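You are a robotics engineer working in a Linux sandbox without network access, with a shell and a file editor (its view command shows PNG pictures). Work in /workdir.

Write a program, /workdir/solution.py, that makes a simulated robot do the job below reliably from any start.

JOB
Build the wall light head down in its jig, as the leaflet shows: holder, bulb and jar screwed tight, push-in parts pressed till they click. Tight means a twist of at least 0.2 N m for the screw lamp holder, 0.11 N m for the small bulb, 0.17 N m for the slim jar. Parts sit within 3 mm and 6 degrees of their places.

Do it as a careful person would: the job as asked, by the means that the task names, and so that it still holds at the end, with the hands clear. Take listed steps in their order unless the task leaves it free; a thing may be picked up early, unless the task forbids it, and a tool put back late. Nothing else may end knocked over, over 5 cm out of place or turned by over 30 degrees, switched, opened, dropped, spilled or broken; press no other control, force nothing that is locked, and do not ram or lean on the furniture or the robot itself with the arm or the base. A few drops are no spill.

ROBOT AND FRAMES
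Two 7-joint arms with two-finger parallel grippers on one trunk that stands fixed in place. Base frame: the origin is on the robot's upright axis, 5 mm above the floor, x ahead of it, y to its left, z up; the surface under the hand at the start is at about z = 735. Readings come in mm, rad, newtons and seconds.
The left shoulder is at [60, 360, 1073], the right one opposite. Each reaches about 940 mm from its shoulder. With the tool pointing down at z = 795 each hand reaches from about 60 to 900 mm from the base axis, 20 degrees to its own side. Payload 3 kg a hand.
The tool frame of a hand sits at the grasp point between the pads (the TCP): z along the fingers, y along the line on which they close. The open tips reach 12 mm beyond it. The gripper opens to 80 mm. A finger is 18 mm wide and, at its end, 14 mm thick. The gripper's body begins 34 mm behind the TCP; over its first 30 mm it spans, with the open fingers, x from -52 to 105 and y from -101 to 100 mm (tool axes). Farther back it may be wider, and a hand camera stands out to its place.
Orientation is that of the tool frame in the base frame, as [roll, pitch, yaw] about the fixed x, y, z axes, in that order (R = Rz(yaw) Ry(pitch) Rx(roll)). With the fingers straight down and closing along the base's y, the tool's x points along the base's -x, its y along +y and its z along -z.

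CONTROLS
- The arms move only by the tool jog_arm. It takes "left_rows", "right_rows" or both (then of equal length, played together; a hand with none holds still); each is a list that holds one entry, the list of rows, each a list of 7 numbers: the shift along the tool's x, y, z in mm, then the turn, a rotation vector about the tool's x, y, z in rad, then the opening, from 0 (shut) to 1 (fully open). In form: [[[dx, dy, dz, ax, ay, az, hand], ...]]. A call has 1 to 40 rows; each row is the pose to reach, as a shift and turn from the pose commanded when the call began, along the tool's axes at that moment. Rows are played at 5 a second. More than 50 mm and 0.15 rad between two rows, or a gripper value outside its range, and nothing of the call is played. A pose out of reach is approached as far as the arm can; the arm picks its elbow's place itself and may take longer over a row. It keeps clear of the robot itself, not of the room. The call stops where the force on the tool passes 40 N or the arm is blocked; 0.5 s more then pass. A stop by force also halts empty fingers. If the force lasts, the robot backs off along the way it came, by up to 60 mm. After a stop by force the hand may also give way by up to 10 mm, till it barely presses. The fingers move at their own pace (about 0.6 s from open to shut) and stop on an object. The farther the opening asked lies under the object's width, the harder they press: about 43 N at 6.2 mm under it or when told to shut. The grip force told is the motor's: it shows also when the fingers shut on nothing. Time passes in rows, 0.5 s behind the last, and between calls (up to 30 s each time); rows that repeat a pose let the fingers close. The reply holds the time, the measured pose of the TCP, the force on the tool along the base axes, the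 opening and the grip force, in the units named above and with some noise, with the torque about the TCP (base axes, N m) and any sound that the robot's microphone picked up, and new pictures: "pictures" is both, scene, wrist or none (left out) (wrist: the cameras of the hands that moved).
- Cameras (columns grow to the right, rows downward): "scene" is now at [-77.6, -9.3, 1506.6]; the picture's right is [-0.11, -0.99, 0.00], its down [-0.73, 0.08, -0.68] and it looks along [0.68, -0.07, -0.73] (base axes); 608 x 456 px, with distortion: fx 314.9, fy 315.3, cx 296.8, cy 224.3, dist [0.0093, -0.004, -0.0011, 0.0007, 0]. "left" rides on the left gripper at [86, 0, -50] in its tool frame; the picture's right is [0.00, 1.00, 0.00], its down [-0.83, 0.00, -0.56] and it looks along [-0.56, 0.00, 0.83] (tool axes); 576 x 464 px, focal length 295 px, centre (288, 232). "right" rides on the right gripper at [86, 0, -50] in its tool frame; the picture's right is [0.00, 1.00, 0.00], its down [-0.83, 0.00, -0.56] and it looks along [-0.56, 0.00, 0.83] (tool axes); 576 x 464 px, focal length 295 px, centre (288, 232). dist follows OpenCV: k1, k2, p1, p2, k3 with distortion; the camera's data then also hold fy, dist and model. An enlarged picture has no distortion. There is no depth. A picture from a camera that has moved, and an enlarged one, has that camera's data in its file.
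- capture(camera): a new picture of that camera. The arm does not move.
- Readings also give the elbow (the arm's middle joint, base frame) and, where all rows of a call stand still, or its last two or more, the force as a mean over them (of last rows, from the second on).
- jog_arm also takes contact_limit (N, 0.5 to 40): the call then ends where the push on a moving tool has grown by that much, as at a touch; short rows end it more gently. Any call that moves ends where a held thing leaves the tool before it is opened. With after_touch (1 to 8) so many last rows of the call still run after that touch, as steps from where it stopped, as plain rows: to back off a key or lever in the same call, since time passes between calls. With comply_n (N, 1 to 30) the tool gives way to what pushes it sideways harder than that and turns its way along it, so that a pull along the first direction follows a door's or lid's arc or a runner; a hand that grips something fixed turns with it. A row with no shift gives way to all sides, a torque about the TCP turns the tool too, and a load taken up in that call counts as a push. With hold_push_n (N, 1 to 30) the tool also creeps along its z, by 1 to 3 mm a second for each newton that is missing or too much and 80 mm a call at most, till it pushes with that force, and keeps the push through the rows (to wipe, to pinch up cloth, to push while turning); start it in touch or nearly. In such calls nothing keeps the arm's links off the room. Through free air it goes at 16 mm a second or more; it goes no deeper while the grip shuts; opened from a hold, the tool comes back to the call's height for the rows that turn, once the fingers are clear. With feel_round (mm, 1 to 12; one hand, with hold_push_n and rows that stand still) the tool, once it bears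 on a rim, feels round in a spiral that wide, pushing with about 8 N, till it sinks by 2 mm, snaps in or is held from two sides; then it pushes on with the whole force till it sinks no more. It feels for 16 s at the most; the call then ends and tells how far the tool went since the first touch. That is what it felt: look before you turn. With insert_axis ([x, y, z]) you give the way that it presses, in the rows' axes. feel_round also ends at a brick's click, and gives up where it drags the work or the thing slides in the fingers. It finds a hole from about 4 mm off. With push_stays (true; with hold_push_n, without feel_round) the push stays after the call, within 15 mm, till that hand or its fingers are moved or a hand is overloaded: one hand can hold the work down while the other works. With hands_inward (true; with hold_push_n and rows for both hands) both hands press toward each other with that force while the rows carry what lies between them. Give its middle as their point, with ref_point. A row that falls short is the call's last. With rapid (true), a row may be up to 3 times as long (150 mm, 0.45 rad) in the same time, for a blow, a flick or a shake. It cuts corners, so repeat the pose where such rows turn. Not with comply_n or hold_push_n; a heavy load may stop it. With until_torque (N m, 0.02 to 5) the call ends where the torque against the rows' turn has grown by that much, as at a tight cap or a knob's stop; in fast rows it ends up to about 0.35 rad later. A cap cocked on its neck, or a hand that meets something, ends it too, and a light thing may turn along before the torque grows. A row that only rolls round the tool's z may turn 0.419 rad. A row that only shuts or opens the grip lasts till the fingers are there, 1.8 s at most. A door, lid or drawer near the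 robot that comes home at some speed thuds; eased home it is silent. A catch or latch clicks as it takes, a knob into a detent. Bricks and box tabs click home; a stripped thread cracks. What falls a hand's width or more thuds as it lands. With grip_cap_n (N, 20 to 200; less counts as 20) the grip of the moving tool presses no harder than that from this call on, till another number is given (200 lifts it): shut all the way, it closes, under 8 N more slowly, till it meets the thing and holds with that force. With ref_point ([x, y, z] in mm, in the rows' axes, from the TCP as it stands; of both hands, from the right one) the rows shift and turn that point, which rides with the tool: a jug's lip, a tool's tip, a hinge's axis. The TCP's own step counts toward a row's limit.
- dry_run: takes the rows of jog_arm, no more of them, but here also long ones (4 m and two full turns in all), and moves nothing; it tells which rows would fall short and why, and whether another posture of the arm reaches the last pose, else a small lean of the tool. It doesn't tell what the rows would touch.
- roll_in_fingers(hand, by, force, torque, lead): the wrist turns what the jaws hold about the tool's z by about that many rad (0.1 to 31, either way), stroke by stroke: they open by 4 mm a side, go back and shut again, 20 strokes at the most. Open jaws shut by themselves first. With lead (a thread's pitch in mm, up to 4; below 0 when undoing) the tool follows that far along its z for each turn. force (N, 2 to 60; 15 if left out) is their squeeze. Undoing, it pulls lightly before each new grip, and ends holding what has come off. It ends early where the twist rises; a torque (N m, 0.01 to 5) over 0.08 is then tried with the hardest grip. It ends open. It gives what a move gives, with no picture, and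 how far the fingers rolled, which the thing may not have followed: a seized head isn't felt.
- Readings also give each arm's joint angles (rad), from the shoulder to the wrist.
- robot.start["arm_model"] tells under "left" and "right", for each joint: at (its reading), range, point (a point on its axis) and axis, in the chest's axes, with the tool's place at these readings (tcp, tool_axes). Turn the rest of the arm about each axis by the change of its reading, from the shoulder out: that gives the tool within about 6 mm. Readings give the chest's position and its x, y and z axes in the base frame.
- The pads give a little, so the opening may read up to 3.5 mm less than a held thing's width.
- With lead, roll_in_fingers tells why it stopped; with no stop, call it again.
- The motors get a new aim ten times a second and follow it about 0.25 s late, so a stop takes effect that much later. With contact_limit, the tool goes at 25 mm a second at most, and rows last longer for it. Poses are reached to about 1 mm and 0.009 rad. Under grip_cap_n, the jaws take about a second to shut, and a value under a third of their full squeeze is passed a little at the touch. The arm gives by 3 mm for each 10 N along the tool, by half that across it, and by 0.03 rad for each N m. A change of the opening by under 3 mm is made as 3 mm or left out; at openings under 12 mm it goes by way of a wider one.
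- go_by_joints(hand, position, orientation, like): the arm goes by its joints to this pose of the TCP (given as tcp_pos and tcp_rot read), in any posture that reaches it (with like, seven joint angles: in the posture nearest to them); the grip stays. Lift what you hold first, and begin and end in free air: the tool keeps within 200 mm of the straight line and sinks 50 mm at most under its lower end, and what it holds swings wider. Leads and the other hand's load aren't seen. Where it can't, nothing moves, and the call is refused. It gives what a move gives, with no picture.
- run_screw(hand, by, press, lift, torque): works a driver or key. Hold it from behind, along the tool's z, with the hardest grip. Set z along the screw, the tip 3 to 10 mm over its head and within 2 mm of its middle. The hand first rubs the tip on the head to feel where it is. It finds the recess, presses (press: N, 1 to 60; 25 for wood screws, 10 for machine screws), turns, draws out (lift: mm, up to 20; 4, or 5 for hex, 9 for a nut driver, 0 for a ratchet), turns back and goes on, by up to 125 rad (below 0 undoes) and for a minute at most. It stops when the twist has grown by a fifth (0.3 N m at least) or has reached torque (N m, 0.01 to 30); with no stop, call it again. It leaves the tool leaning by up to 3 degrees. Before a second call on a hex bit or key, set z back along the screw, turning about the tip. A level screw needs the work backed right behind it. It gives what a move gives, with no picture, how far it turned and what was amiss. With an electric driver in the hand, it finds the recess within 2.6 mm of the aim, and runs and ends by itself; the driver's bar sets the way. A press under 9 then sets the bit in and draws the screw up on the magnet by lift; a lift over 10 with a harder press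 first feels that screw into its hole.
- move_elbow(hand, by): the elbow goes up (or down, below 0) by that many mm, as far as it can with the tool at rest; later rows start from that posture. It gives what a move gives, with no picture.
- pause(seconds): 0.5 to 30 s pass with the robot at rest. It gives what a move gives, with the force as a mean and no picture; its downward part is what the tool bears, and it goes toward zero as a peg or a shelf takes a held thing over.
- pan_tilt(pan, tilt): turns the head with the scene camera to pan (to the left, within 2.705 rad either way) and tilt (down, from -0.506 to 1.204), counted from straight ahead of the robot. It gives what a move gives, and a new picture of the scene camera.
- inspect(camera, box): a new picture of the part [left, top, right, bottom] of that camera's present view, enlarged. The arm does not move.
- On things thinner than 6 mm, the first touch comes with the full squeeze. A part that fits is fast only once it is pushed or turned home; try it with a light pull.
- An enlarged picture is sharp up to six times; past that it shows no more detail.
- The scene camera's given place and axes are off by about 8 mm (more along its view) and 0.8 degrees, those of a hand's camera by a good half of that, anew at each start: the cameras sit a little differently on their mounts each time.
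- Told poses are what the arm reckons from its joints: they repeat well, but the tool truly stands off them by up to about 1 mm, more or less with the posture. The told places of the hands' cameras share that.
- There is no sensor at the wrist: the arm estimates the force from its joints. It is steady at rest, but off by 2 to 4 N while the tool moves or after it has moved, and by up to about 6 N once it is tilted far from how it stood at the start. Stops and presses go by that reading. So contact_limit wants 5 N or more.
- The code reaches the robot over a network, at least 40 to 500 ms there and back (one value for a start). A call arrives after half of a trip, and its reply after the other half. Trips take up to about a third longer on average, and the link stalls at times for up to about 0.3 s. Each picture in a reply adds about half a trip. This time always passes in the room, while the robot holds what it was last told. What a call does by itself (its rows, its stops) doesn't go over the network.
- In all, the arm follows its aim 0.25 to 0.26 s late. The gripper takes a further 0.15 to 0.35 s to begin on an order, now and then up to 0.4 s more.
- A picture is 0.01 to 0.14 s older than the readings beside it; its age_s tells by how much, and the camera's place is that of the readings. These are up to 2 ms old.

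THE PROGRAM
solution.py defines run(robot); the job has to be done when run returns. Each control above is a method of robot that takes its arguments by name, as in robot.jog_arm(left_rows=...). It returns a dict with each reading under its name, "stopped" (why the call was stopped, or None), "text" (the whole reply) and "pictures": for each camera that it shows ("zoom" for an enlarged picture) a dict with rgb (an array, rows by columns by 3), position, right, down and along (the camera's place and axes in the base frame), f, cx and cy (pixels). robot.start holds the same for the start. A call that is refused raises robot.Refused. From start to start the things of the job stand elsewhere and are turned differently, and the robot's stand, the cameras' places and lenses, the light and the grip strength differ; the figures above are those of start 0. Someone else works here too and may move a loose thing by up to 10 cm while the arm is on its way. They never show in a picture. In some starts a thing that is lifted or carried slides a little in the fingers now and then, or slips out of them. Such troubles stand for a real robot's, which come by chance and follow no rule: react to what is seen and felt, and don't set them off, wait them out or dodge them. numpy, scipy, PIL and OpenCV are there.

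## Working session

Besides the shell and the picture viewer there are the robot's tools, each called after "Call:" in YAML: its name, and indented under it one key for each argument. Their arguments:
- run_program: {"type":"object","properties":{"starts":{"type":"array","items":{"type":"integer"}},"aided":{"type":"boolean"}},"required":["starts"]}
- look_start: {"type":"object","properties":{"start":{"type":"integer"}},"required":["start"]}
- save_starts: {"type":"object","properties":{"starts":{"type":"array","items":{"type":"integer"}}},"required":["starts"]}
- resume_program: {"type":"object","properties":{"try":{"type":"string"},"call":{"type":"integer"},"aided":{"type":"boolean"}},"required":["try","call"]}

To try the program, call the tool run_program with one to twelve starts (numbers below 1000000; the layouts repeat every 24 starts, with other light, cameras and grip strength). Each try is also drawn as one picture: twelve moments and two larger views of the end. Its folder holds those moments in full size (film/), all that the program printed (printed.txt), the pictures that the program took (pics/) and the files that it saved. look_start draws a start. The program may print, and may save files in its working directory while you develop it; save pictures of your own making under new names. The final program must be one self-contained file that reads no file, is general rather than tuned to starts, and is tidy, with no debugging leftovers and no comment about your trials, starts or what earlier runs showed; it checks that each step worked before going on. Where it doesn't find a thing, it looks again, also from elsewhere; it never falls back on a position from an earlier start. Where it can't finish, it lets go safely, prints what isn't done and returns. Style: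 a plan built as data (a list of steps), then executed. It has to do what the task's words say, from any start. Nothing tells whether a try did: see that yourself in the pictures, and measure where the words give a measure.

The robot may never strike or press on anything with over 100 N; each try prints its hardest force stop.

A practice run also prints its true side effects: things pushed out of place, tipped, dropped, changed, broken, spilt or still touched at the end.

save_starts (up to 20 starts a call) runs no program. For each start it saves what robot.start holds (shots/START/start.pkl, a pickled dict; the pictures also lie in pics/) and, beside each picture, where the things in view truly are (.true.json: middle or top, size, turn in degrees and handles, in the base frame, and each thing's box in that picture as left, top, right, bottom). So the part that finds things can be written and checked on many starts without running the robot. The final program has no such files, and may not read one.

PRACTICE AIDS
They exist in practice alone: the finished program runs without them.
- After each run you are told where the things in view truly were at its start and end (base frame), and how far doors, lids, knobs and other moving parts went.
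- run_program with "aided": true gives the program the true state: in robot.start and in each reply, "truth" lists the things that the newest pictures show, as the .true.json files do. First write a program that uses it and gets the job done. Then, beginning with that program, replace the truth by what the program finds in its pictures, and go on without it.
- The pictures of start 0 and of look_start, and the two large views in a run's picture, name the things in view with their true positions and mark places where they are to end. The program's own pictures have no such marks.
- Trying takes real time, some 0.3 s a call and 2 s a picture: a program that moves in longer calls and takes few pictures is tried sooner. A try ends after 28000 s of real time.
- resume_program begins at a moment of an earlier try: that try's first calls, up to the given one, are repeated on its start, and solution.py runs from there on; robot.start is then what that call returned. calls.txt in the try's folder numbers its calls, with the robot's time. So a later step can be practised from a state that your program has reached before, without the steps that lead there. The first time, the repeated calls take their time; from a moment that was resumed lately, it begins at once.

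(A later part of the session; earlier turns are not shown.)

Call:
run_program:
  starts: [162,163,164,165,166,167,168,169]

```text
start 162: the program ran to its end; ended at 2080 s after 1339 calls; force stops 0; side effects: none; picture: runs/054_start162/film.png
truly, at the start (base frame, mm): lamp jig middle [671.0, -67.0, 789.0], turned -116.0 degrees; cone hood middle [761.0, 313.0, 824.0], turned -98.0 degrees; centring disc middle [790.0, 133.0, 759.0], turned -100.0 degrees; centring disc middle [648.0, 182.0, 759.0], turned -98.0 degrees; spacer tube middle [668.0, 297.0, 771.0], turned -61.0 degrees; drilled lid middle [640.0, 358.0, 756.0], turned -98.0 degrees; sealing sleeve middle [542.0, 285.0, 760.0], turned 16.0 degrees; bracket pipe middle [779.0, -312.0, 804.0], turned -55.0 degrees; wall plate middle [611.0, -430.0, 799.0], turned -95.0 degrees; screw lamp holder middle [544.0, 374.0, 762.0], turned -92.0 degrees; small bulb middle [520.0, 172.0, 764.0], turned 123.0 degrees; slim jar middle [751.0, -466.0, 775.0], turned -156.0 degrees; trim collar middle [621.0, -254.0, 761.0], turned -95.0 degrees; lever connector middle [463.0, -348.0, 750.0], turned 168.0 degrees; lever connector middle [509.0, -191.0, 756.0], turned 81.0 degrees; bracket cover middle [622.0, -360.0, 769.0], turned -95.0 degrees
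truly, at the end (base frame, mm): lamp jig middle [671.0, -67.0, 789.0], turned -116.0 degrees; cone hood middle [675.0, -58.0, 833.0], turned -116.0 degrees; centring disc middle [675.0, -58.0, 884.0], turned -130.0 degrees; centring disc middle [675.0, -57.0, 820.0], turned -129.0 degrees; spacer tube middle [675.0, -58.0, 852.0], turned 162.0 degrees; drilled lid middle [676.0, -58.0, 901.0], turned -141.0 degrees; sealing sleeve middle [675.0, -58.0, 908.0], turned 36.0 degrees; bracket pipe middle [665.0, -79.0, 865.0], turned -115.0 degrees; wall plate middle [640.0, -134.0, 859.0], turned -115.0 degrees; small bulb middle [675.0, -58.0, 946.0], turned 45.0 degrees; slim jar middle [675.0, -58.0, 945.0], turned 18.0 degrees; trim collar middle [675.0, -58.0, 926.0], turned -57.0 degrees; lever connector middle [660.0, -126.0, 849.0], turned 65.0 degrees; bracket cover middle [646.0, -120.0, 864.0], turned -115.0 degrees; cable bush middle [633.0, -114.0, 887.0], turned 55.0 degrees; lamp stack board middle [672.0, 263.0, 764.0], turned -98.0 degrees
The wall light is built.

start 163: the program ran to its end; ended at 2099 s after 1242 calls; force stops 0; side effects: none; picture: runs/054_start163/film.png
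truly, at the start (base frame, mm): lamp jig middle [506.0, 75.0, 781.0], turned -24.0 degrees; cone hood middle [575.0, 421.0, 816.0], turned -85.0 degrees; centring disc middle [696.0, 296.0, 746.0], turned -135.0 degrees; centring disc middle [509.0, 279.0, 751.0], turned -171.0 degrees; spacer tube middle [598.0, 335.0, 763.0], turned -132.0 degrees; drilled lid middle [446.0, 437.0, 748.0], turned -85.0 degrees; sealing sleeve middle [375.0, 372.0, 752.0], turned 73.0 degrees; bracket pipe middle [769.0, -195.0, 787.0], turned -78.0 degrees; wall plate middle [558.0, -360.0, 791.0], turned -81.0 degrees; screw lamp holder middle [388.0, 290.0, 754.0], turned 73.0 degrees; small bulb middle [409.0, 201.0, 750.0], turned -39.0 degrees; slim jar middle [678.0, -357.0, 767.0], turned 70.0 degrees; trim collar middle [526.0, -186.0, 753.0], turned -81.0 degrees; lever connector middle [416.0, -123.0, 742.0], turned 104.0 degrees; lever connector middle [458.0, -263.0, 748.0], turned -86.0 degrees; bracket cover middle [552.0, -290.0, 761.0], turned -81.0 degrees
truly, at the end (base frame, mm): lamp jig middle [506.0, 75.0, 781.0], turned -24.0 degrees; cone hood middle [497.0, 79.0, 825.0], turned -114.0 degrees; centring disc middle [497.0, 79.0, 812.0], turned -146.0 degrees; centring disc middle [498.0, 78.0, 876.0], turned 126.0 degrees; spacer tube middle [498.0, 79.0, 844.0], turned -159.0 degrees; bracket pipe middle [519.0, 69.0, 857.0], turned -23.0 degrees; wall plate middle [574.0, 46.0, 851.0], turned -23.0 degrees; slim jar middle [497.0, 79.0, 936.0], turned 42.0 degrees; trim collar middle [498.0, 78.0, 917.0], turned -39.0 degrees; bracket cover middle [561.0, 51.0, 855.0], turned -23.0 degrees; cable bush middle [556.0, 39.0, 879.0], turned -71.0 degrees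; locking peg middle [579.0, 65.0, 869.0], turned 165.0 degrees; lamp body board middle [563.0, -259.0, 746.0], turned -81.0 degrees; lamp stack board middle [499.0, 352.0, 756.0], turned -85.0 degrees
The wall light is built.

start 164: the program ran to its end; ended at 1945 s after 1211 calls; force stops 0; side effects: none; picture: runs/054_start164/film.png
truly, at the start (base frame, mm): lamp jig middle [627.0, 118.0, 787.0], turned -86.0 degrees; cone hood middle [677.0, 477.0, 822.0], turned -90.0 degrees; centring disc middle [721.0, 332.0, 757.0], turned 66.0 degrees; centring disc middle [598.0, 305.0, 757.0], turned -173.0 degrees; spacer tube middle [578.0, 411.0, 769.0], turned -87.0 degrees; drilled lid middle [549.0, 505.0, 755.0], turned -90.0 degrees; sealing sleeve middle [461.0, 452.0, 758.0], turned -115.0 degrees; bracket pipe middle [785.0, -95.0, 802.0], turned 67.0 degrees; wall plate middle [615.0, -277.0, 797.0], turned -86.0 degrees; screw lamp holder middle [483.0, 531.0, 761.0], turned -114.0 degrees; small bulb middle [434.0, 308.0, 757.0], turned -174.0 degrees; slim jar middle [784.0, -237.0, 773.0], turned 61.0 degrees; trim collar middle [598.0, -102.0, 760.0], turned -86.0 degrees; lever connector middle [499.0, -87.0, 764.0], turned -86.0 degrees; lever connector middle [457.0, -139.0, 751.0], turned -176.0 degrees; bracket cover middle [615.0, -207.0, 767.0], turned -86.0 degrees
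truly, at the end (base frame, mm): lamp jig middle [627.0, 118.0, 787.0], turned -86.0 degrees; cone hood middle [627.0, 128.0, 831.0], turned -86.0 degrees; centring disc middle [626.0, 128.0, 818.0], turned 46.0 degrees; centring disc middle [627.0, 128.0, 882.0], turned 163.0 degrees; spacer tube middle [627.0, 127.0, 850.0], turned -89.0 degrees; drilled lid middle [627.0, 128.0, 900.0], turned -154.0 degrees; sealing sleeve middle [627.0, 127.0, 906.0], turned -95.0 degrees; bracket pipe middle [628.0, 104.0, 863.0], turned -85.0 degrees; wall plate middle [633.0, 45.0, 858.0], turned -85.0 degrees; screw lamp holder middle [627.0, 128.0, 914.0], turned -119.0 degrees; small bulb middle [627.0, 128.0, 944.0], turned -80.0 degrees; slim jar middle [627.0, 128.0, 943.0], turned 53.0 degrees; trim collar middle [626.0, 128.0, 924.0], turned -67.0 degrees; bracket cover middle [632.0, 59.0, 862.0], turned -85.0 degrees; cable bush middle [618.0, 58.0, 885.0], turned 60.0 degrees; locking peg middle [652.0, 50.0, 875.0], turned 82.0 degrees
The wall light is built.

start 165: the program ran to its end; ended at 2052 s after 1247 calls; force stops 0; side effects: none; picture: runs/054_start165/film.png
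truly, at the start (base frame, mm): lamp jig middle [653.0, -46.0, 788.0], turned -174.0 degrees; cone hood middle [764.0, 356.0, 823.0], turned -96.0 degrees; centring disc middle [817.0, 142.0, 756.0], turned -144.0 degrees; centring disc middle [656.0, 221.0, 758.0], turned -96.0 degrees; spacer tube middle [562.0, 378.0, 770.0], turned 126.0 degrees; drilled lid middle [638.0, 452.0, 753.0], turned -84.0 degrees; sealing sleeve middle [584.0, 313.0, 759.0], turned -43.0 degrees; bracket pipe middle [802.0, -282.0, 801.0], turned -4.0 degrees; wall plate middle [589.0, -381.0, 798.0], turned -96.0 degrees; screw lamp holder middle [528.0, 258.0, 762.0], turned -85.0 degrees; small bulb middle [523.0, 194.0, 763.0], turned -159.0 degrees; slim jar middle [719.0, -385.0, 796.0], turned -96.0 degrees; trim collar middle [601.0, -205.0, 761.0], turned -96.0 degrees; lever connector middle [531.0, -284.0, 755.0], turned -40.0 degrees; lever connector middle [471.0, -208.0, 755.0], turned -166.0 degrees; bracket cover middle [460.0, -396.0, 764.0], turned -23.0 degrees
truly, at the end (base frame, mm): lamp jig middle [653.0, -46.0, 788.0], turned -174.0 degrees; cone hood middle [663.0, -45.0, 832.0], turned -174.0 degrees; centring disc middle [664.0, -45.0, 883.0], turned -141.0 degrees; centring disc middle [664.0, -45.0, 819.0], turned -128.0 degrees; spacer tube middle [664.0, -45.0, 851.0], turned 17.0 degrees; drilled lid middle [664.0, -45.0, 901.0], turned -87.0 degrees; sealing sleeve middle [663.0, -45.0, 907.0], turned -68.0 degrees; bracket pipe middle [640.0, -48.0, 864.0], turned -173.0 degrees; wall plate middle [581.0, -55.0, 859.0], turned -173.0 degrees; screw lamp holder middle [663.0, -45.0, 915.0], turned 23.0 degrees; small bulb middle [663.0, -45.0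, 945.0], turned 71.0 degrees; slim jar middle [663.0, -45.0, 944.0], turned 6.0 degrees; trim collar middle [664.0, -45.0, 925.0], turned -64.0 degrees; bracket cover middle [595.0, -54.0, 863.0], turned -173.0 degrees; cable bush middle [593.0, -40.0, 886.0], turned 88.0 degrees; locking peg middle [587.0, -74.0, 876.0], turned -5.0 degrees
The wall light is built.

start 166: the program ran to its end; ended at 1804 s after 1239 calls; force stops 0; side effects: none; picture: runs/054_start166/film.png
truly, at the start (base frame, mm): lamp jig middle [586.0, 5.0, 797.0], turned 61.0 degrees; cone hood middle [632.0, 368.0, 832.0], turned -90.0 degrees; centring disc middle [630.0, 234.0, 767.0], turned -19.0 degrees; centring disc middle [517.0, 237.0, 767.0], turned -2.0 degrees; spacer tube middle [540.0, 332.0, 779.0], turned 151.0 degrees; drilled lid middle [466.0, 438.0, 764.0], turned 27.0 degrees; sealing sleeve middle [415.0, 286.0, 768.0], turned 146.0 degrees; bracket pipe middle [740.0, -258.0, 809.0], turned -90.0 degrees; wall plate middle [545.0, -372.0, 807.0], turned -87.0 degrees; screw lamp holder middle [383.0, 431.0, 766.0], turned -137.0 degrees; small bulb middle [390.0, 119.0, 761.0], turned 38.0 degrees; slim jar middle [679.0, -383.0, 783.0], turned 148.0 degrees; trim collar middle [531.0, -197.0, 769.0], turned -87.0 degrees; lever connector middle [620.0, -269.0, 764.0], turned -57.0 degrees; lever connector middle [431.0, -387.0, 764.0], turned -43.0 degrees; bracket cover middle [547.0, -302.0, 777.0], turned -87.0 degrees
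truly, at the end (base frame, mm): lamp jig middle [586.0, 5.0, 797.0], turned 61.0 degrees; cone hood middle [581.0, -4.0, 841.0], turned -119.0 degrees; centring disc middle [581.0, -3.0, 828.0], turned -29.0 degrees; centring disc middle [581.0, -4.0, 892.0], turned -18.0 degrees; spacer tube middle [582.0, -3.0, 860.0], turned 110.0 degrees; drilled lid middle [581.0, -4.0, 909.0], turned -28.0 degrees; sealing sleeve middle [581.0, -3.0, 916.0], turned 122.0 degrees; bracket pipe middle [593.0, 17.0, 873.0], turned 62.0 degrees; wall plate middle [621.0, 70.0, 867.0], turned 62.0 degrees; small bulb middle [581.0, -3.0, 954.0], turned 138.0 degrees; slim jar middle [581.0, -3.0, 952.0], turned 9.0 degrees; trim collar middle [582.0, -3.0, 933.0], turned -51.0 degrees; lever connector middle [600.0, 64.0, 856.0], turned -118.0 degrees; bracket cover middle [614.0, 58.0, 871.0], turned 62.0 degrees; cable bush middle [626.0, 51.0, 895.0], turned -138.0 degrees; lamp stack board middle [550.0, 307.0, 772.0], turned -90.0 degrees
The wall light is built.

start 167: the program ran to its end; ended at 2155 s after 1414 calls; force stops 0; side effects: none; picture: runs/054_start167/film.png
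truly, at the start (base frame, mm): lamp jig middle [549.0, -83.0, 789.0], turned 167.0 degrees; cone hood middle [613.0, 254.0, 824.0], turned -93.0 degrees; centring disc middle [700.0, 90.0, 756.0], turned 93.0 degrees; centring disc middle [562.0, 105.0, 759.0], turned -162.0 degrees; spacer tube middle [474.0, 187.0, 771.0], turned 122.0 degrees; drilled lid middle [466.0, 302.0, 757.0], turned 178.0 degrees; sealing sleeve middle [380.0, 226.0, 760.0], turned -44.0 degrees; bracket pipe middle [591.0, -380.0, 804.0], turned -85.0 degrees; wall plate middle [431.0, -490.0, 799.0], turned -95.0 degrees; screw lamp holder middle [386.0, 327.0, 763.0], turned 34.0 degrees; small bulb middle [403.0, 152.0, 764.0], turned -78.0 degrees; slim jar middle [561.0, -492.0, 797.0], turned -95.0 degrees; trim collar middle [441.0, -313.0, 762.0], turned -95.0 degrees; lever connector middle [305.0, -257.0, 753.0], turned 175.0 degrees; lever connector middle [381.0, -411.0, 756.0], turned -27.0 degrees; bracket cover middle [470.0, -443.0, 769.0], turned 82.0 degrees
truly, at the end (base frame, mm): lamp jig middle [549.0, -83.0, 789.0], turned 167.0 degrees; cone hood middle [559.0, -86.0, 833.0], turned -104.0 degrees; centring disc middle [559.0, -86.0, 884.0], turned 67.0 degrees; centring disc middle [559.0, -85.0, 820.0], turned 178.0 degrees; spacer tube middle [559.0, -86.0, 852.0], turned 110.0 degrees; drilled lid middle [559.0, -86.0, 902.0], turned 164.0 degrees; sealing sleeve middle [559.0, -86.0, 908.0], turned -79.0 degrees; bracket pipe middle [536.0, -80.0, 865.0], turned 168.0 degrees; wall plate middle [477.0, -68.0, 859.0], turned 168.0 degrees; screw lamp holder middle [558.0, -86.0, 915.0], turned 91.0 degrees; small bulb middle [558.0, -86.0, 946.0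], turned -52.0 degrees; slim jar middle [558.0, -86.0, 945.0], turned 48.0 degrees; trim collar middle [559.0, -85.0, 926.0], turned -102.0 degrees; lever connector middle [489.0, -86.0, 849.0], turned -12.0 degrees; bracket cover middle [491.0, -71.0, 864.0], turned 168.0 degrees; cable bush middle [494.0, -57.0, 887.0], turned -18.0 degrees
Trying the cover again: the cover slipped out of the right hand.
The wall light is built.

start 168: the program ran to its end; ended at 2028 s after 1290 calls; force stops 0; side effects: none; picture: runs/054_start168/film.png
truly, at the start (base frame, mm): lamp jig middle [643.0, 19.0, 798.0], turned 43.0 degrees; cone hood middle [739.0, 346.0, 833.0], turned -89.0 degrees; centring disc middle [839.0, 170.0, 764.0], turned -51.0 degrees; centring disc middle [648.0, 199.0, 768.0], turned -89.0 degrees; spacer tube middle [580.0, 285.0, 780.0], turned -149.0 degrees; drilled lid middle [611.0, 371.0, 765.0], turned -89.0 degrees; sealing sleeve middle [536.0, 353.0, 769.0], turned -69.0 degrees; bracket pipe middle [831.0, -289.0, 812.0], turned 39.0 degrees; wall plate middle [653.0, -406.0, 808.0], turned -89.0 degrees; screw lamp holder middle [533.0, 405.0, 771.0], turned -160.0 degrees; small bulb middle [510.0, 221.0, 773.0], turned 107.0 degrees; slim jar middle [845.0, -430.0, 780.0], turned 56.0 degrees; trim collar middle [644.0, -230.0, 770.0], turned -89.0 degrees; lever connector middle [547.0, -210.0, 775.0], turned -89.0 degrees; lever connector middle [522.0, -429.0, 765.0], turned 153.0 degrees; bracket cover middle [656.0, -336.0, 778.0], turned -89.0 degrees
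truly, at the end (base frame, mm): lamp jig middle [643.0, 19.0, 798.0], turned 43.0 degrees; cone hood middle [636.0, 12.0, 842.0], turned -137.0 degrees; centring disc middle [636.0, 12.0, 893.0], turned 17.0 degrees; centring disc middle [636.0, 12.0, 829.0], turned -104.0 degrees; spacer tube middle [636.0, 12.0, 861.0], turned 166.0 degrees; drilled lid middle [636.0, 12.0, 910.0], turned -121.0 degrees; sealing sleeve middle [636.0, 12.0, 917.0], turned -77.0 degrees; bracket pipe middle [653.0, 28.0, 874.0], turned 43.0 degrees; wall plate middle [697.0, 69.0, 868.0], turned 43.0 degrees; screw lamp holder middle [636.0, 12.0, 924.0], turned 68.0 degrees; small bulb middle [636.0, 12.0, 955.0], turned 53.0 degrees; slim jar middle [636.0, 12.0, 953.0], turned 17.0 degrees; trim collar middle [636.0, 12.0, 934.0], turned -54.0 degrees; lever connector middle [675.0, 69.0, 857.0], turned -136.0 degrees; bracket cover middle [686.0, 59.0, 872.0], turned 43.0 degrees; locking peg middle [681.0, 81.0, 886.0], turned 57.0 degrees
Trying the disc again: the disc slipped out of the left hand.
The wall light is built.

start 169: the program ran to its end; ended at 3059 s after 1875 calls; force stops 1, the hardest at 40 N; side effects: none; picture: runs/054_start169/film.png
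truly, at the start (base frame, mm): lamp jig middle [569.0, -39.0, 784.0], turned -88.0 degrees; cone hood middle [618.0, 320.0, 819.0], turned -88.0 degrees; centring disc middle [721.0, 188.0, 751.0], turned -133.0 degrees; centring disc middle [577.0, 170.0, 754.0], turned 68.0 degrees; spacer tube middle [432.0, 214.0, 766.0], turned 78.0 degrees; drilled lid middle [454.0, 381.0, 752.0], turned 72.0 degrees; sealing sleeve middle [423.0, 256.0, 755.0], turned -88.0 degrees; bracket pipe middle [669.0, -274.0, 799.0], turned -176.0 degrees; wall plate middle [557.0, -454.0, 794.0], turned -87.0 degrees; screw lamp holder middle [367.0, 331.0, 754.0], turned -116.0 degrees; small bulb middle [420.0, 51.0, 751.0], turned 88.0 degrees; slim jar middle [413.0, -480.0, 768.0], turned 125.0 degrees; trim collar middle [695.0, -453.0, 757.0], turned -179.0 degrees; lever connector middle [560.0, -271.0, 751.0], turned -11.0 degrees; lever connector middle [483.0, -214.0, 748.0], turned 93.0 degrees; bracket cover middle [559.0, -342.0, 764.0], turned 13.0 degrees
truly, at the end (base frame, mm): lamp jig middle [569.0, -39.0, 784.0], turned -88.0 degrees; cone hood middle [569.0, -29.0, 828.0], turned -89.0 degrees; centring disc middle [569.0, -29.0, 879.0], turned -163.0 degrees; centring disc middle [569.0, -29.0, 815.0], turned 37.0 degrees; spacer tube middle [568.0, -29.0, 847.0], turned -17.0 degrees; drilled lid middle [569.0, -29.0, 897.0], turned -35.0 degrees; sealing sleeve middle [568.0, -29.0, 903.0], turned -133.0 degrees; bracket pipe middle [570.0, -53.0, 860.0], turned -87.0 degrees; wall plate middle [572.0, -113.0, 855.0], turned -87.0 degrees; screw lamp holder middle [569.0, -29.0, 911.0], turned 100.0 degrees; small bulb middle [569.0, -29.0, 941.0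], turned 116.0 degrees; slim jar middle [569.0, -29.0, 940.0], turned -92.0 degrees; trim collar middle [568.0, -30.0, 921.0], turned -129.0 degrees; lever connector middle [557.0, -98.0, 844.0], turned -87.0 degrees; lever connector middle [587.0, -96.0, 844.0], turned 93.0 degrees; bracket cover middle [572.0, -99.0, 859.0], turned -87.0 degrees
Trying the lid again: the lid is no longer where it was.
Trying the holder again: the fingers did not close on the holder as they should.
Trying the holder again: the fingers did not close on the holder as they should.
Trying the holder again: the fingers did not close on the holder as they should.
Trying the holder again: the fingers did not close on the holder as they should.
Trying the holder again: the fingers did not close on the holder as they should.
Trying the holder again: the fingers did not close on the holder as they should.
Trying the jar again: the jar slipped out of the right hand.
The wall light is built.
```

View /workdir/runs/054_start169/film.png

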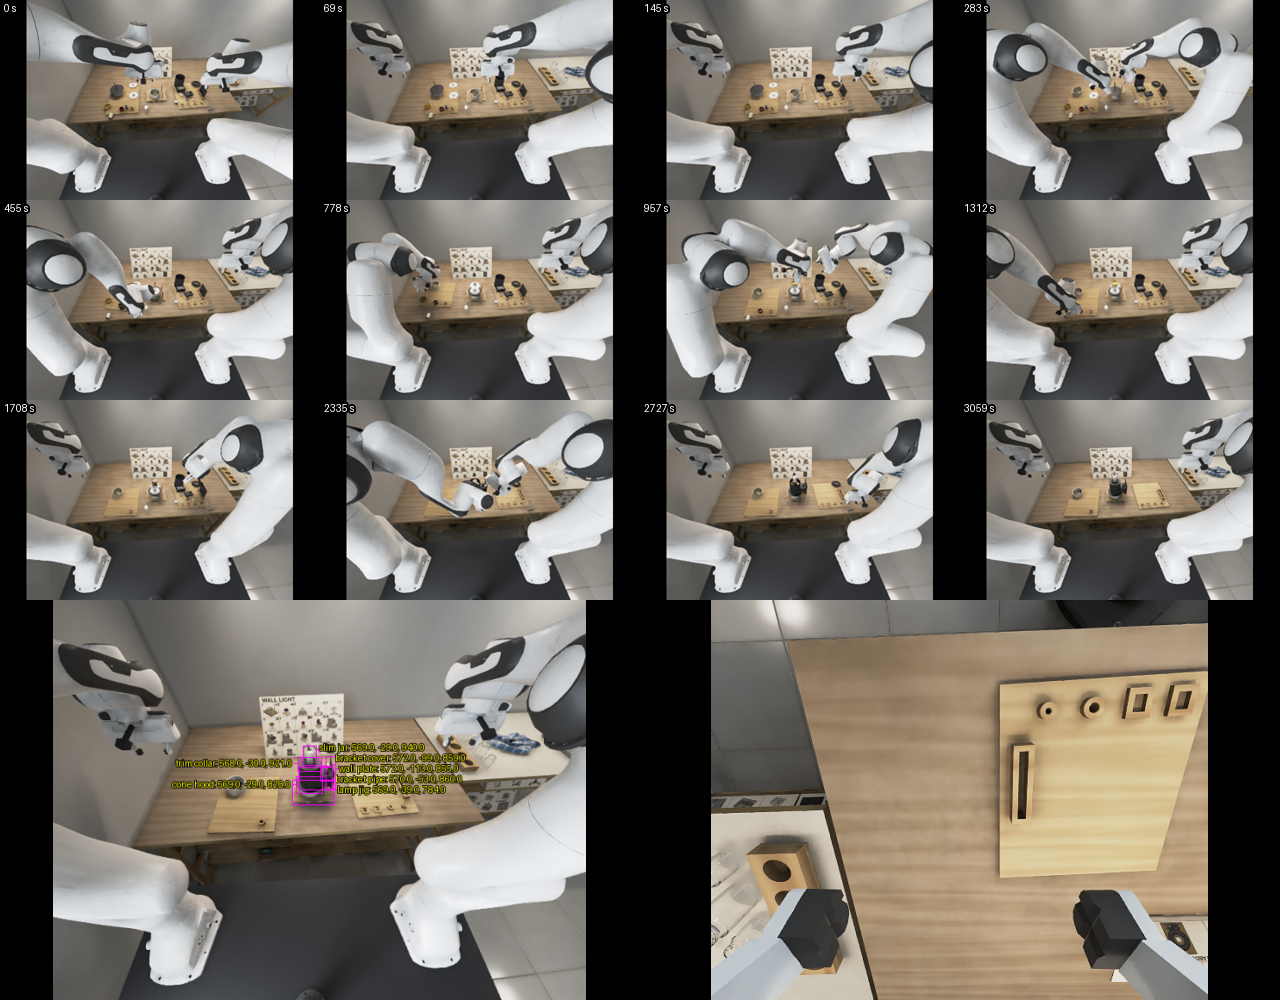

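```bash
cd /workdir; ls runs/054_start169 runs/054_start169/film; ls runs/054_start169/pics | wc -l; grep -v -E "jog_arm$|inspect$|dry_run$" runs/054_start169/calls.txt | awk '{print $4,$5,$6,$7}' | sort | uniq -c | sort -rn | head
```

```text
runs/054_start169:
calls.txt
film
film.png
pics
printed.txt
solution.py

runs/054_start169/film:
00_0s.png
01_69s.png
02_145s.png
03_283s.png
04_455s.png
05_778s.png
06_957s.png
07_1312s.png
08_1708s.png
09_2335s.png
10_2727s.png
11_3059s.png
1292
     33 move_elbow   
      5 roll_in_fingers   
```

```bash
cd /workdir && ls runs/054_start169/pics | sed -n '1,6p'; grep roll_in runs/054_start169/calls.txt; awk '$2>950 && $2<1560' runs/054_start169/calls.txt | awk '{printf "%s:%s:%s ", $1,int($2),substr($4,1,1)}' | fold -w 220; cat runs/054_start169/pics/$(ls runs/054_start169/pics | grep json | sed -n 300p)
```

```text
000_left.json
000_left.png
000_right.json
000_right.png
000_scene.json
000_scene.png
963 1440.6 s roll_in_fingers
964 1505.4 s roll_in_fingers
965 1540.8 s roll_in_fingers
1652 2686.5 s roll_in_fingers
1785 2913.2 s roll_in_fingers
711:950:j 712:952:j 713:954:j 714:956:j 715:956:d 716:960:j 717:961:i 718:961:i 719:962:d 720:963:j 721:964:i 722:964:i 723:965:d 724:968:j 725:968:d 726:972:j 727:972:i 728:973:d 729:976:j 730:977:j 731:977:i 732:978:d 
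733:980:j 734:980:i 735:981:d 736:983:j 737:985:j 738:985:i 739:986:i 740:986:i 741:987:i 742:987:d 743:990:j 744:991:j 745:992:i 746:992:i 747:992:i 748:993:i 749:994:d 750:997:j 751:999:j 752:1001:j 753:1002:m 754:1004
:j 755:1005:m 756:1007:j 757:1008:m 758:1010:j 759:1011:m 760:1013:j 761:1014:m 762:1014:i 763:1015:i 764:1015:i 765:1016:i 766:1016:d 767:1017:m 768:1019:j 769:1022:j 770:1024:j 771:1025:m 772:1026:i 773:1026:i 774:1027
:i 775:1027:i 776:1028:d 777:1031:j 778:1031:i 779:1031:i 780:1032:i 781:1032:i 782:1035:d 783:1037:j 784:1039:j 785:1039:i 786:1040:d 787:1043:j 788:1044:j 789:1044:i 790:1045:d 791:1048:j 792:1051:j 793:1051:i 794:1063
:d 795:1065:j 796:1065:i 797:1067:j 798:1068:j 799:1069:j 800:1070:j 801:1072:j 802:1073:j 803:1074:d 804:1077:j 805:1077:i 806:1077:d 807:1080:j 808:1081:i 809:1082:d 810:1085:j 811:1088:j 812:1090:j 813:1091:i 814:1102
:d 815:1105:j 816:1106:j 817:1107:i 818:1109:j 819:1111:j 820:1112:j 821:1113:d 822:1115:j 823:1116:i 824:1116:d 825:1119:j 826:1121:m 827:1122:j 828:1123:i 829:1123:d 830:1128:j 831:1129:i 832:1141:d 833:1143:j 834:1145
:j 835:1145:i 836:1147:j 837:1148:j 838:1149:j 839:1150:j 840:1152:j 841:1154:j 842:1154:d 843:1157:j 844:1158:j 845:1158:i 846:1159:d 847:1163:j 848:1163:i 849:1164:d 850:1167:j 851:1170:j 852:1171:j 853:1171:i 854:1183
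:d 855:1185:j 856:1187:j 857:1187:i 858:1189:j 859:1191:j 860:1193:j 861:1193:d 862:1195:j 863:1196:i 864:1196:d 865:1200:j 866:1201:m 867:1203:j 868:1203:i 869:1204:d 870:1209:j 871:1209:i 872:1220:d 873:1223:j 874:1225
:j 875:1225:i 876:1227:j 877:1230:j 878:1231:j 879:1231:d 880:1234:j 881:1234:i 882:1235:d 883:1238:j 884:1240:j 885:1240:i 886:1241:d 887:1246:j 888:1246:i 889:1257:d 890:1260:j 891:1262:j 892:1262:i 893:1263:j 894:1266
:j 895:1267:j 896:1268:d 897:1270:j 898:1271:i 899:1271:d 900:1274:j 901:1275:i 902:1275:d 903:1279:j 904:1281:j 905:1284:j 906:1285:j 907:1285:i 908:1298:d 909:1301:j 910:1303:j 911:1303:i 912:1305:j 913:1306:j 914:1308
:j 915:1310:j 916:1312:j 917:1313:d 918:1316:j 919:1319:j 920:1319:i 921:1320:d 922:1325:j 923:1325:i 924:1327:d 925:1328:j 926:1328:i 927:1329:d 928:1331:j 929:1331:i 930:1332:d 931:1334:j 932:1335:m 933:1337:j 934:1338
:m 935:1339:j 936:1340:i 937:1341:j 938:1343:j 939:1345:j 940:1347:j 941:1349:j 942:1349:d 943:1353:j 944:1353:d 945:1355:j 946:1358:j 947:1359:j 948:1360:i 949:1360:i 950:1360:i 951:1361:i 952:1363:j 953:1363:i 954:1364
:i 955:1364:i 956:1365:i 957:1367:j 958:1368:j 959:1369:j 960:1370:j 961:1371:d 962:1373:j 963:1440:r 964:1505:r 965:1540:r 966:1542:j 967:1543:j 968:1545:j 969:1546:d 970:1548:j 971:1549:i 972:1549:i 973:1550:d 974:1553
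:j 975:1555:j 976:1555:i 977:1556:i 978:1557:d {"position": [360.2, -191.3, 1105.7], "right": [-0.0701, 0.745, 0.6633], "down": [0.9424, -0.1685, 0.2889], "along": [0.327, 0.6454, -0.6903], "f": 1697.1, "cx": 391.7, "cy": -436.2, "age_s": 0.108}
```

```bash
cd /workdir && ls runs/054_start169/pics | grep png | sed -n '4,8p'; python3 - <<'E'
import cv2,glob,numpy as np,json
calls=[l.split() for l in open('runs/054_start169/calls.txt')]
ins=[int(c[0]) for c in calls if c[-1]=='inspect']
fs=sorted(f for f in glob.glob('runs/054_start169/pics/*.png') if '000_' not in f)
print(len(ins),len(fs))
m=dict(zip(ins,fs))
want=[785,789,793,796,805,808,813,817,823,828,831,835,845,848,853,857,863,868,871,875,880,885,888,892,898,901,907,911]
ims=[]
for c in want:
    im=cv2.resize(cv2.imread(m[c]),(240,193)); cv2.putText(im,str(c),(3,16),0,0.6,(0,0,255),2); ims.append(im)
ims+= [ims[0]*0]*4
cv2.imwrite('v/h169.png',np.vstack([np.hstack(ims[i:i+8]) for i in range(0,32,8)]))
E
```

```text
010_zoom.png
011_zoom.png
012_zoom.png
013_zoom.png
019_zoom.png
643 643Traceback (most recent call last):
  File "<stdin>", line 10, in <module>
KeyError: 880
```

View /workdir/v/h169.png

```text
The path /workdir/v/h169.png does not exist. Please provide a valid path.
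```

```bash
cd /workdir && cat > sheet <<'E'
#!/usr/bin/env python3
# sheet RUN a b out : contact sheet of the pictures of calls a..b
import cv2,glob,numpy as np,sys,os
run,a,b,out=sys.argv[1:5]; W=int(sys.argv[5]) if len(sys.argv)>5 else 8
fs=sorted((int(os.path.basename(f).split('_')[0]),f) for f in glob.glob(f'/workdir/runs/{run}/pics/*.png'))
ims=[]; w=1760//W
for c,f in fs:
    if int(a)<=c<=int(b):
        im=cv2.resize(cv2.imread(f),(w,w*29//36),interpolation=cv2.INTER_AREA); cv2.putText(im,str(c),(3,16),0,0.6,(0,0,255),2); ims.append(im)
ims+=[ims[0]*0]*(-len(ims)%W)
cv2.imwrite(f'/workdir/v/{out}.png',np.vstack([np.hstack(ims[i:i+W]) for i in range(0,len(ims),W)]))
E
chmod +x sheet; ./sheet 054_start169 784 936 h169
```

```text
(no output)
```

View /workdir/v/h169.png

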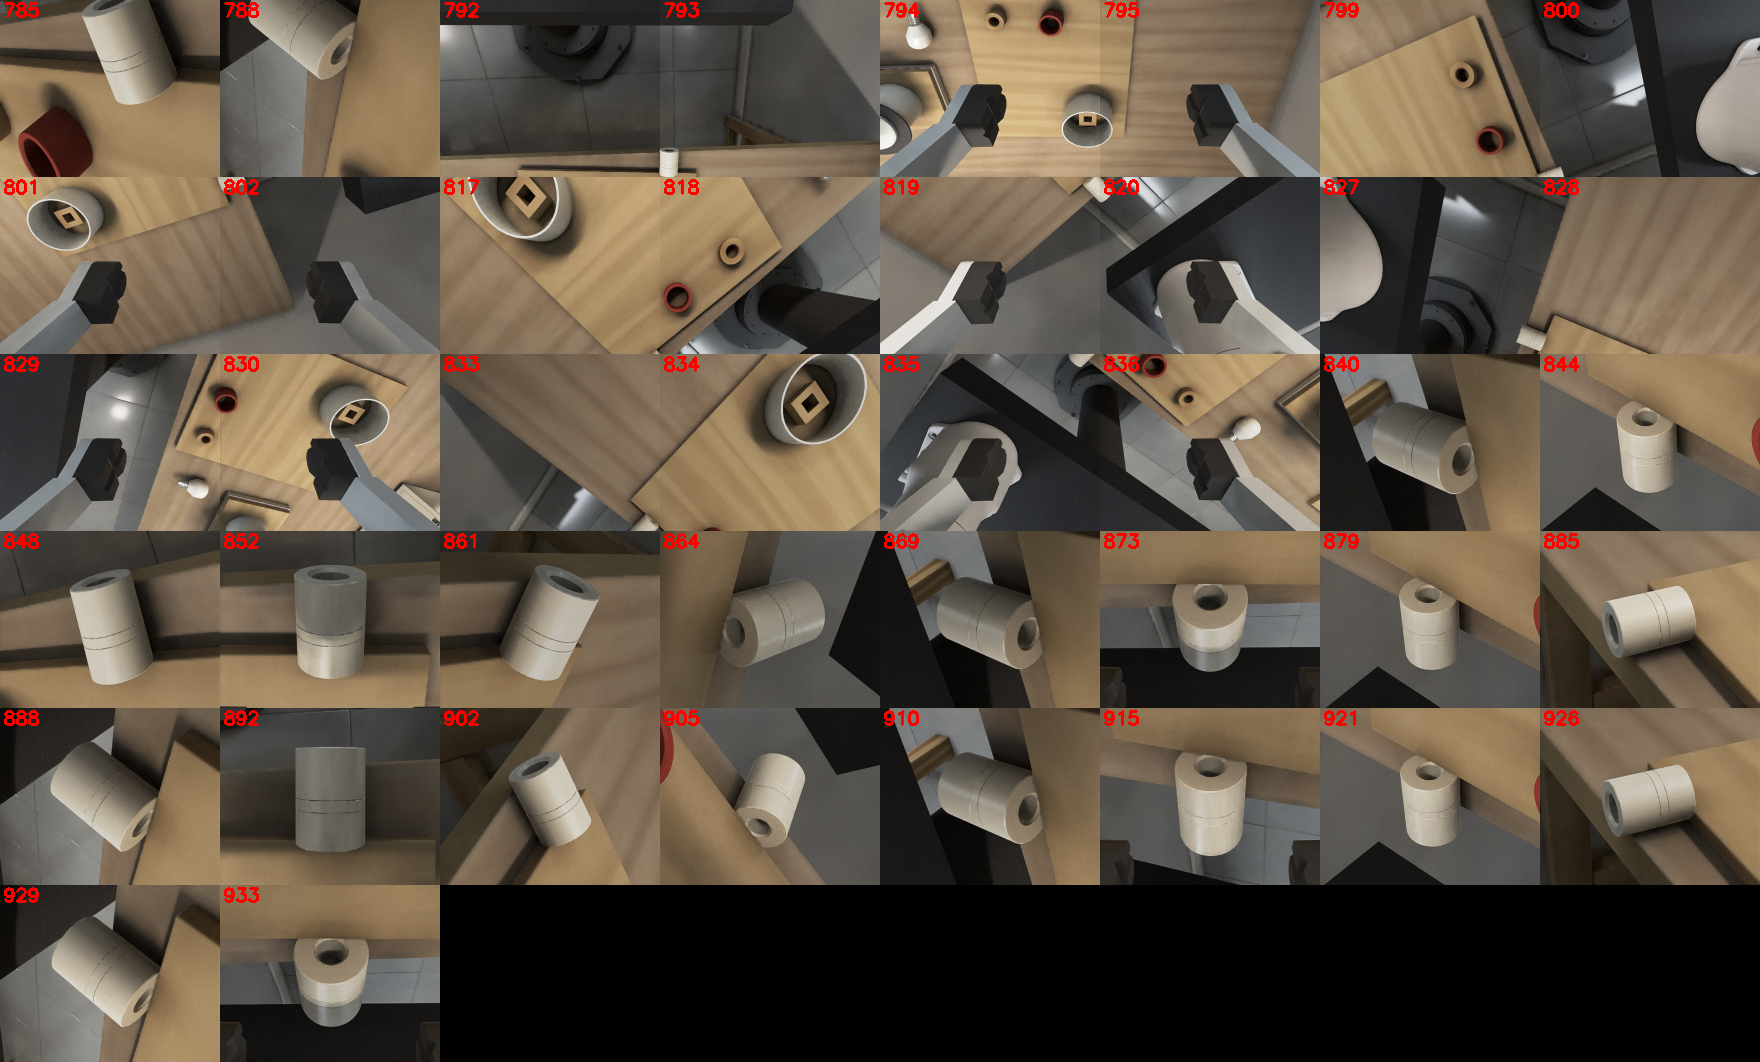

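Call:
run_program:
  starts: [171,172]

```text
start 171: the program ran to its end; ended at 1874 s after 1199 calls; force stops 0; side effects: none; picture: runs/055_start171/film.png
truly, at the start (base frame, mm): lamp jig middle [576.0, -8.0, 779.0], turned -85.0 degrees; cone hood middle [609.0, 352.0, 814.0], turned -85.0 degrees; centring disc middle [689.0, 153.0, 748.0], turned 83.0 degrees; centring disc middle [565.0, 204.0, 749.0], turned -155.0 degrees; spacer tube middle [386.0, 253.0, 761.0], turned -20.0 degrees; drilled lid middle [464.0, 367.0, 747.0], turned -95.0 degrees; sealing sleeve middle [434.0, 277.0, 750.0], turned -81.0 degrees; bracket pipe middle [737.0, -248.0, 794.0], turned -121.0 degrees; wall plate middle [567.0, -404.0, 789.0], turned -85.0 degrees; screw lamp holder middle [453.0, 210.0, 753.0], turned -61.0 degrees; small bulb middle [376.0, 129.0, 744.0], turned -147.0 degrees; slim jar middle [763.0, -362.0, 761.0], turned 72.0 degrees; trim collar middle [549.0, -203.0, 752.0], turned -100.0 degrees; lever connector middle [470.0, -296.0, 746.0], turned -5.0 degrees; lever connector middle [439.0, -168.0, 743.0], turned 95.0 degrees; bracket cover middle [566.0, -333.0, 759.0], turned -85.0 degrees
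truly, at the end (base frame, mm): lamp jig middle [576.0, -8.0, 779.0], turned -85.0 degrees; cone hood middle [575.0, 2.0, 823.0], turned -86.0 degrees; centring disc middle [575.0, 1.0, 874.0], turned 69.0 degrees; centring disc middle [575.0, 2.0, 810.0], turned -153.0 degrees; bracket pipe middle [577.0, -22.0, 855.0], turned -85.0 degrees; wall plate middle [582.0, -81.0, 850.0], turned -84.0 degrees; slim jar middle [575.0, 2.0, 935.0], turned -111.0 degrees; trim collar middle [574.0, 2.0, 916.0], turned -115.0 degrees; bracket cover middle [581.0, -67.0, 854.0], turned -85.0 degrees; cable bush middle [567.0, -68.0, 877.0], turned 4.0 degrees; locking peg middle [601.0, -76.0, 868.0], turned 174.0 degrees; lamp body board middle [580.0, -303.0, 745.0], turned -86.0 degrees; lamp stack board middle [532.0, 284.0, 755.0], turned -85.0 degrees
The wall light is built.

start 172: the program ran to its end; ended at 2121 s after 1480 calls; force stops 0; side effects: none; picture: runs/055_start172/film.png
truly, at the start (base frame, mm): lamp jig middle [544.0, -82.0, 790.0], turned -149.0 degrees; cone hood middle [571.0, 286.0, 826.0], turned -93.0 degrees; centring disc middle [592.0, 90.0, 760.0], turned -165.0 degrees; centring disc middle [468.0, 147.0, 760.0], turned -93.0 degrees; spacer tube middle [474.0, 252.0, 772.0], turned -28.0 degrees; drilled lid middle [438.0, 378.0, 755.0], turned 12.0 degrees; sealing sleeve middle [337.0, 267.0, 761.0], turned 67.0 degrees; bracket pipe middle [589.0, -273.0, 805.0], turned -169.0 degrees; wall plate middle [425.0, -456.0, 800.0], turned -93.0 degrees; screw lamp holder middle [437.0, 313.0, 764.0], turned -122.0 degrees; small bulb middle [336.0, 122.0, 766.0], turned -161.0 degrees; slim jar middle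 [427.0, -379.0, 777.0], turned 33.0 degrees; trim collar middle [430.0, -280.0, 763.0], turned -93.0 degrees; lever connector middle [287.0, -279.0, 753.0], turned -177.0 degrees; lever connector middle [309.0, -225.0, 757.0], turned 170.0 degrees; bracket cover middle [286.0, -487.0, 766.0], turned -2.0 degrees
truly, at the end (base frame, mm): lamp jig middle [544.0, -82.0, 790.0], turned -149.0 degrees; cone hood middle [552.0, -77.0, 835.0], turned -149.0 degrees; centring disc middle [552.0, -77.0, 822.0], turned -174.0 degrees; bracket pipe middle [532.0, -90.0, 866.0], turned -148.0 degrees; wall plate middle [481.0, -121.0, 861.0], turned -148.0 degrees; slim jar middle [552.0, -77.0, 946.0], turned 7.0 degrees; trim collar middle [552.0, -77.0, 927.0], turned -77.0 degrees; bracket cover middle [493.0, -114.0, 865.0], turned -148.0 degrees; cable bush middle [486.0, -102.0, 888.0], turned 62.0 degrees; lamp stack board middle [485.0, 229.0, 766.0], turned -93.0 degrees; lamp body board middle [450.0, -360.0, 756.0], turned -93.0 degrees; jar caddy middle [652.0, -887.0, 758.0], turned -93.0 degrees
Trying the connector again: there is no free way for the left hand.
Trying the grommet again: the fingers did not close on the grommet as they should.
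Trying the grommet again: the fingers did not close on the grommet as they should.
The wall light is built.
```

```bash
cd /workdir && cmp solution.py final_c.py && for r in runs/054_* runs/055_*; do cmp $r/solution.py solution.py; echo $r $(grep -c roll_in $r/calls.txt) $(tail -1 $r/printed.txt); done; python3 - <<'E'
import cv2,glob,numpy as np,os
rows=[]
for r in sorted(glob.glob('runs/054_*')+glob.glob('runs/055_*')):
    fs=sorted((int(os.path.basename(f).split('_')[0]),f) for f in glob.glob(r+'/pics/*.png'))
    for c,f in (fs[-3],fs[-1]):
        im=cv2.resize(cv2.imread(f),(400,322),interpolation=cv2.INTER_AREA); cv2.putText(im,r[-3:],(3,22),0,0.8,(0,0,255),2); rows.append(im)
cv2.imwrite('v/ends.png',np.vstack([np.hstack(rows[i:i+4]) for i in range(0,20,4)]))
E
grep -n -i -E "open\(|pickle|truth|imwrite|debug|trial|earlier (run|start)|TODO" solution.py; grep -n "print(" solution.py
```

```text
runs/054_start162 5 The wall light is built.
runs/054_start163 5 The wall light is built.
runs/054_start164 5 The wall light is built.
runs/054_start165 5 The wall light is built.
runs/054_start166 5 The wall light is built.
runs/054_start167 5 The wall light is built.
runs/054_start168 5 The wall light is built.
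runs/054_start169 5 The wall light is built.
runs/055_start171 5 The wall light is built.
runs/055_start172 5 The wall light is built.
1715:        def shut_and_open(hold, spare):
1718:        giving, ways = shut_and_open(grasp, 8), []
1724:                taking = shut_and_open(way.detail, 12)
2273:                print(f"Trying the {step.part} again: {trouble}.")
2322:        print("The wall light is built.")
2324:        print(f"Stopped: {trouble}. Not done: {', '.join(step.part for step in steps)}.")
2331:            print(f"The {arm.name} hand is not clear: {trouble}.")
```

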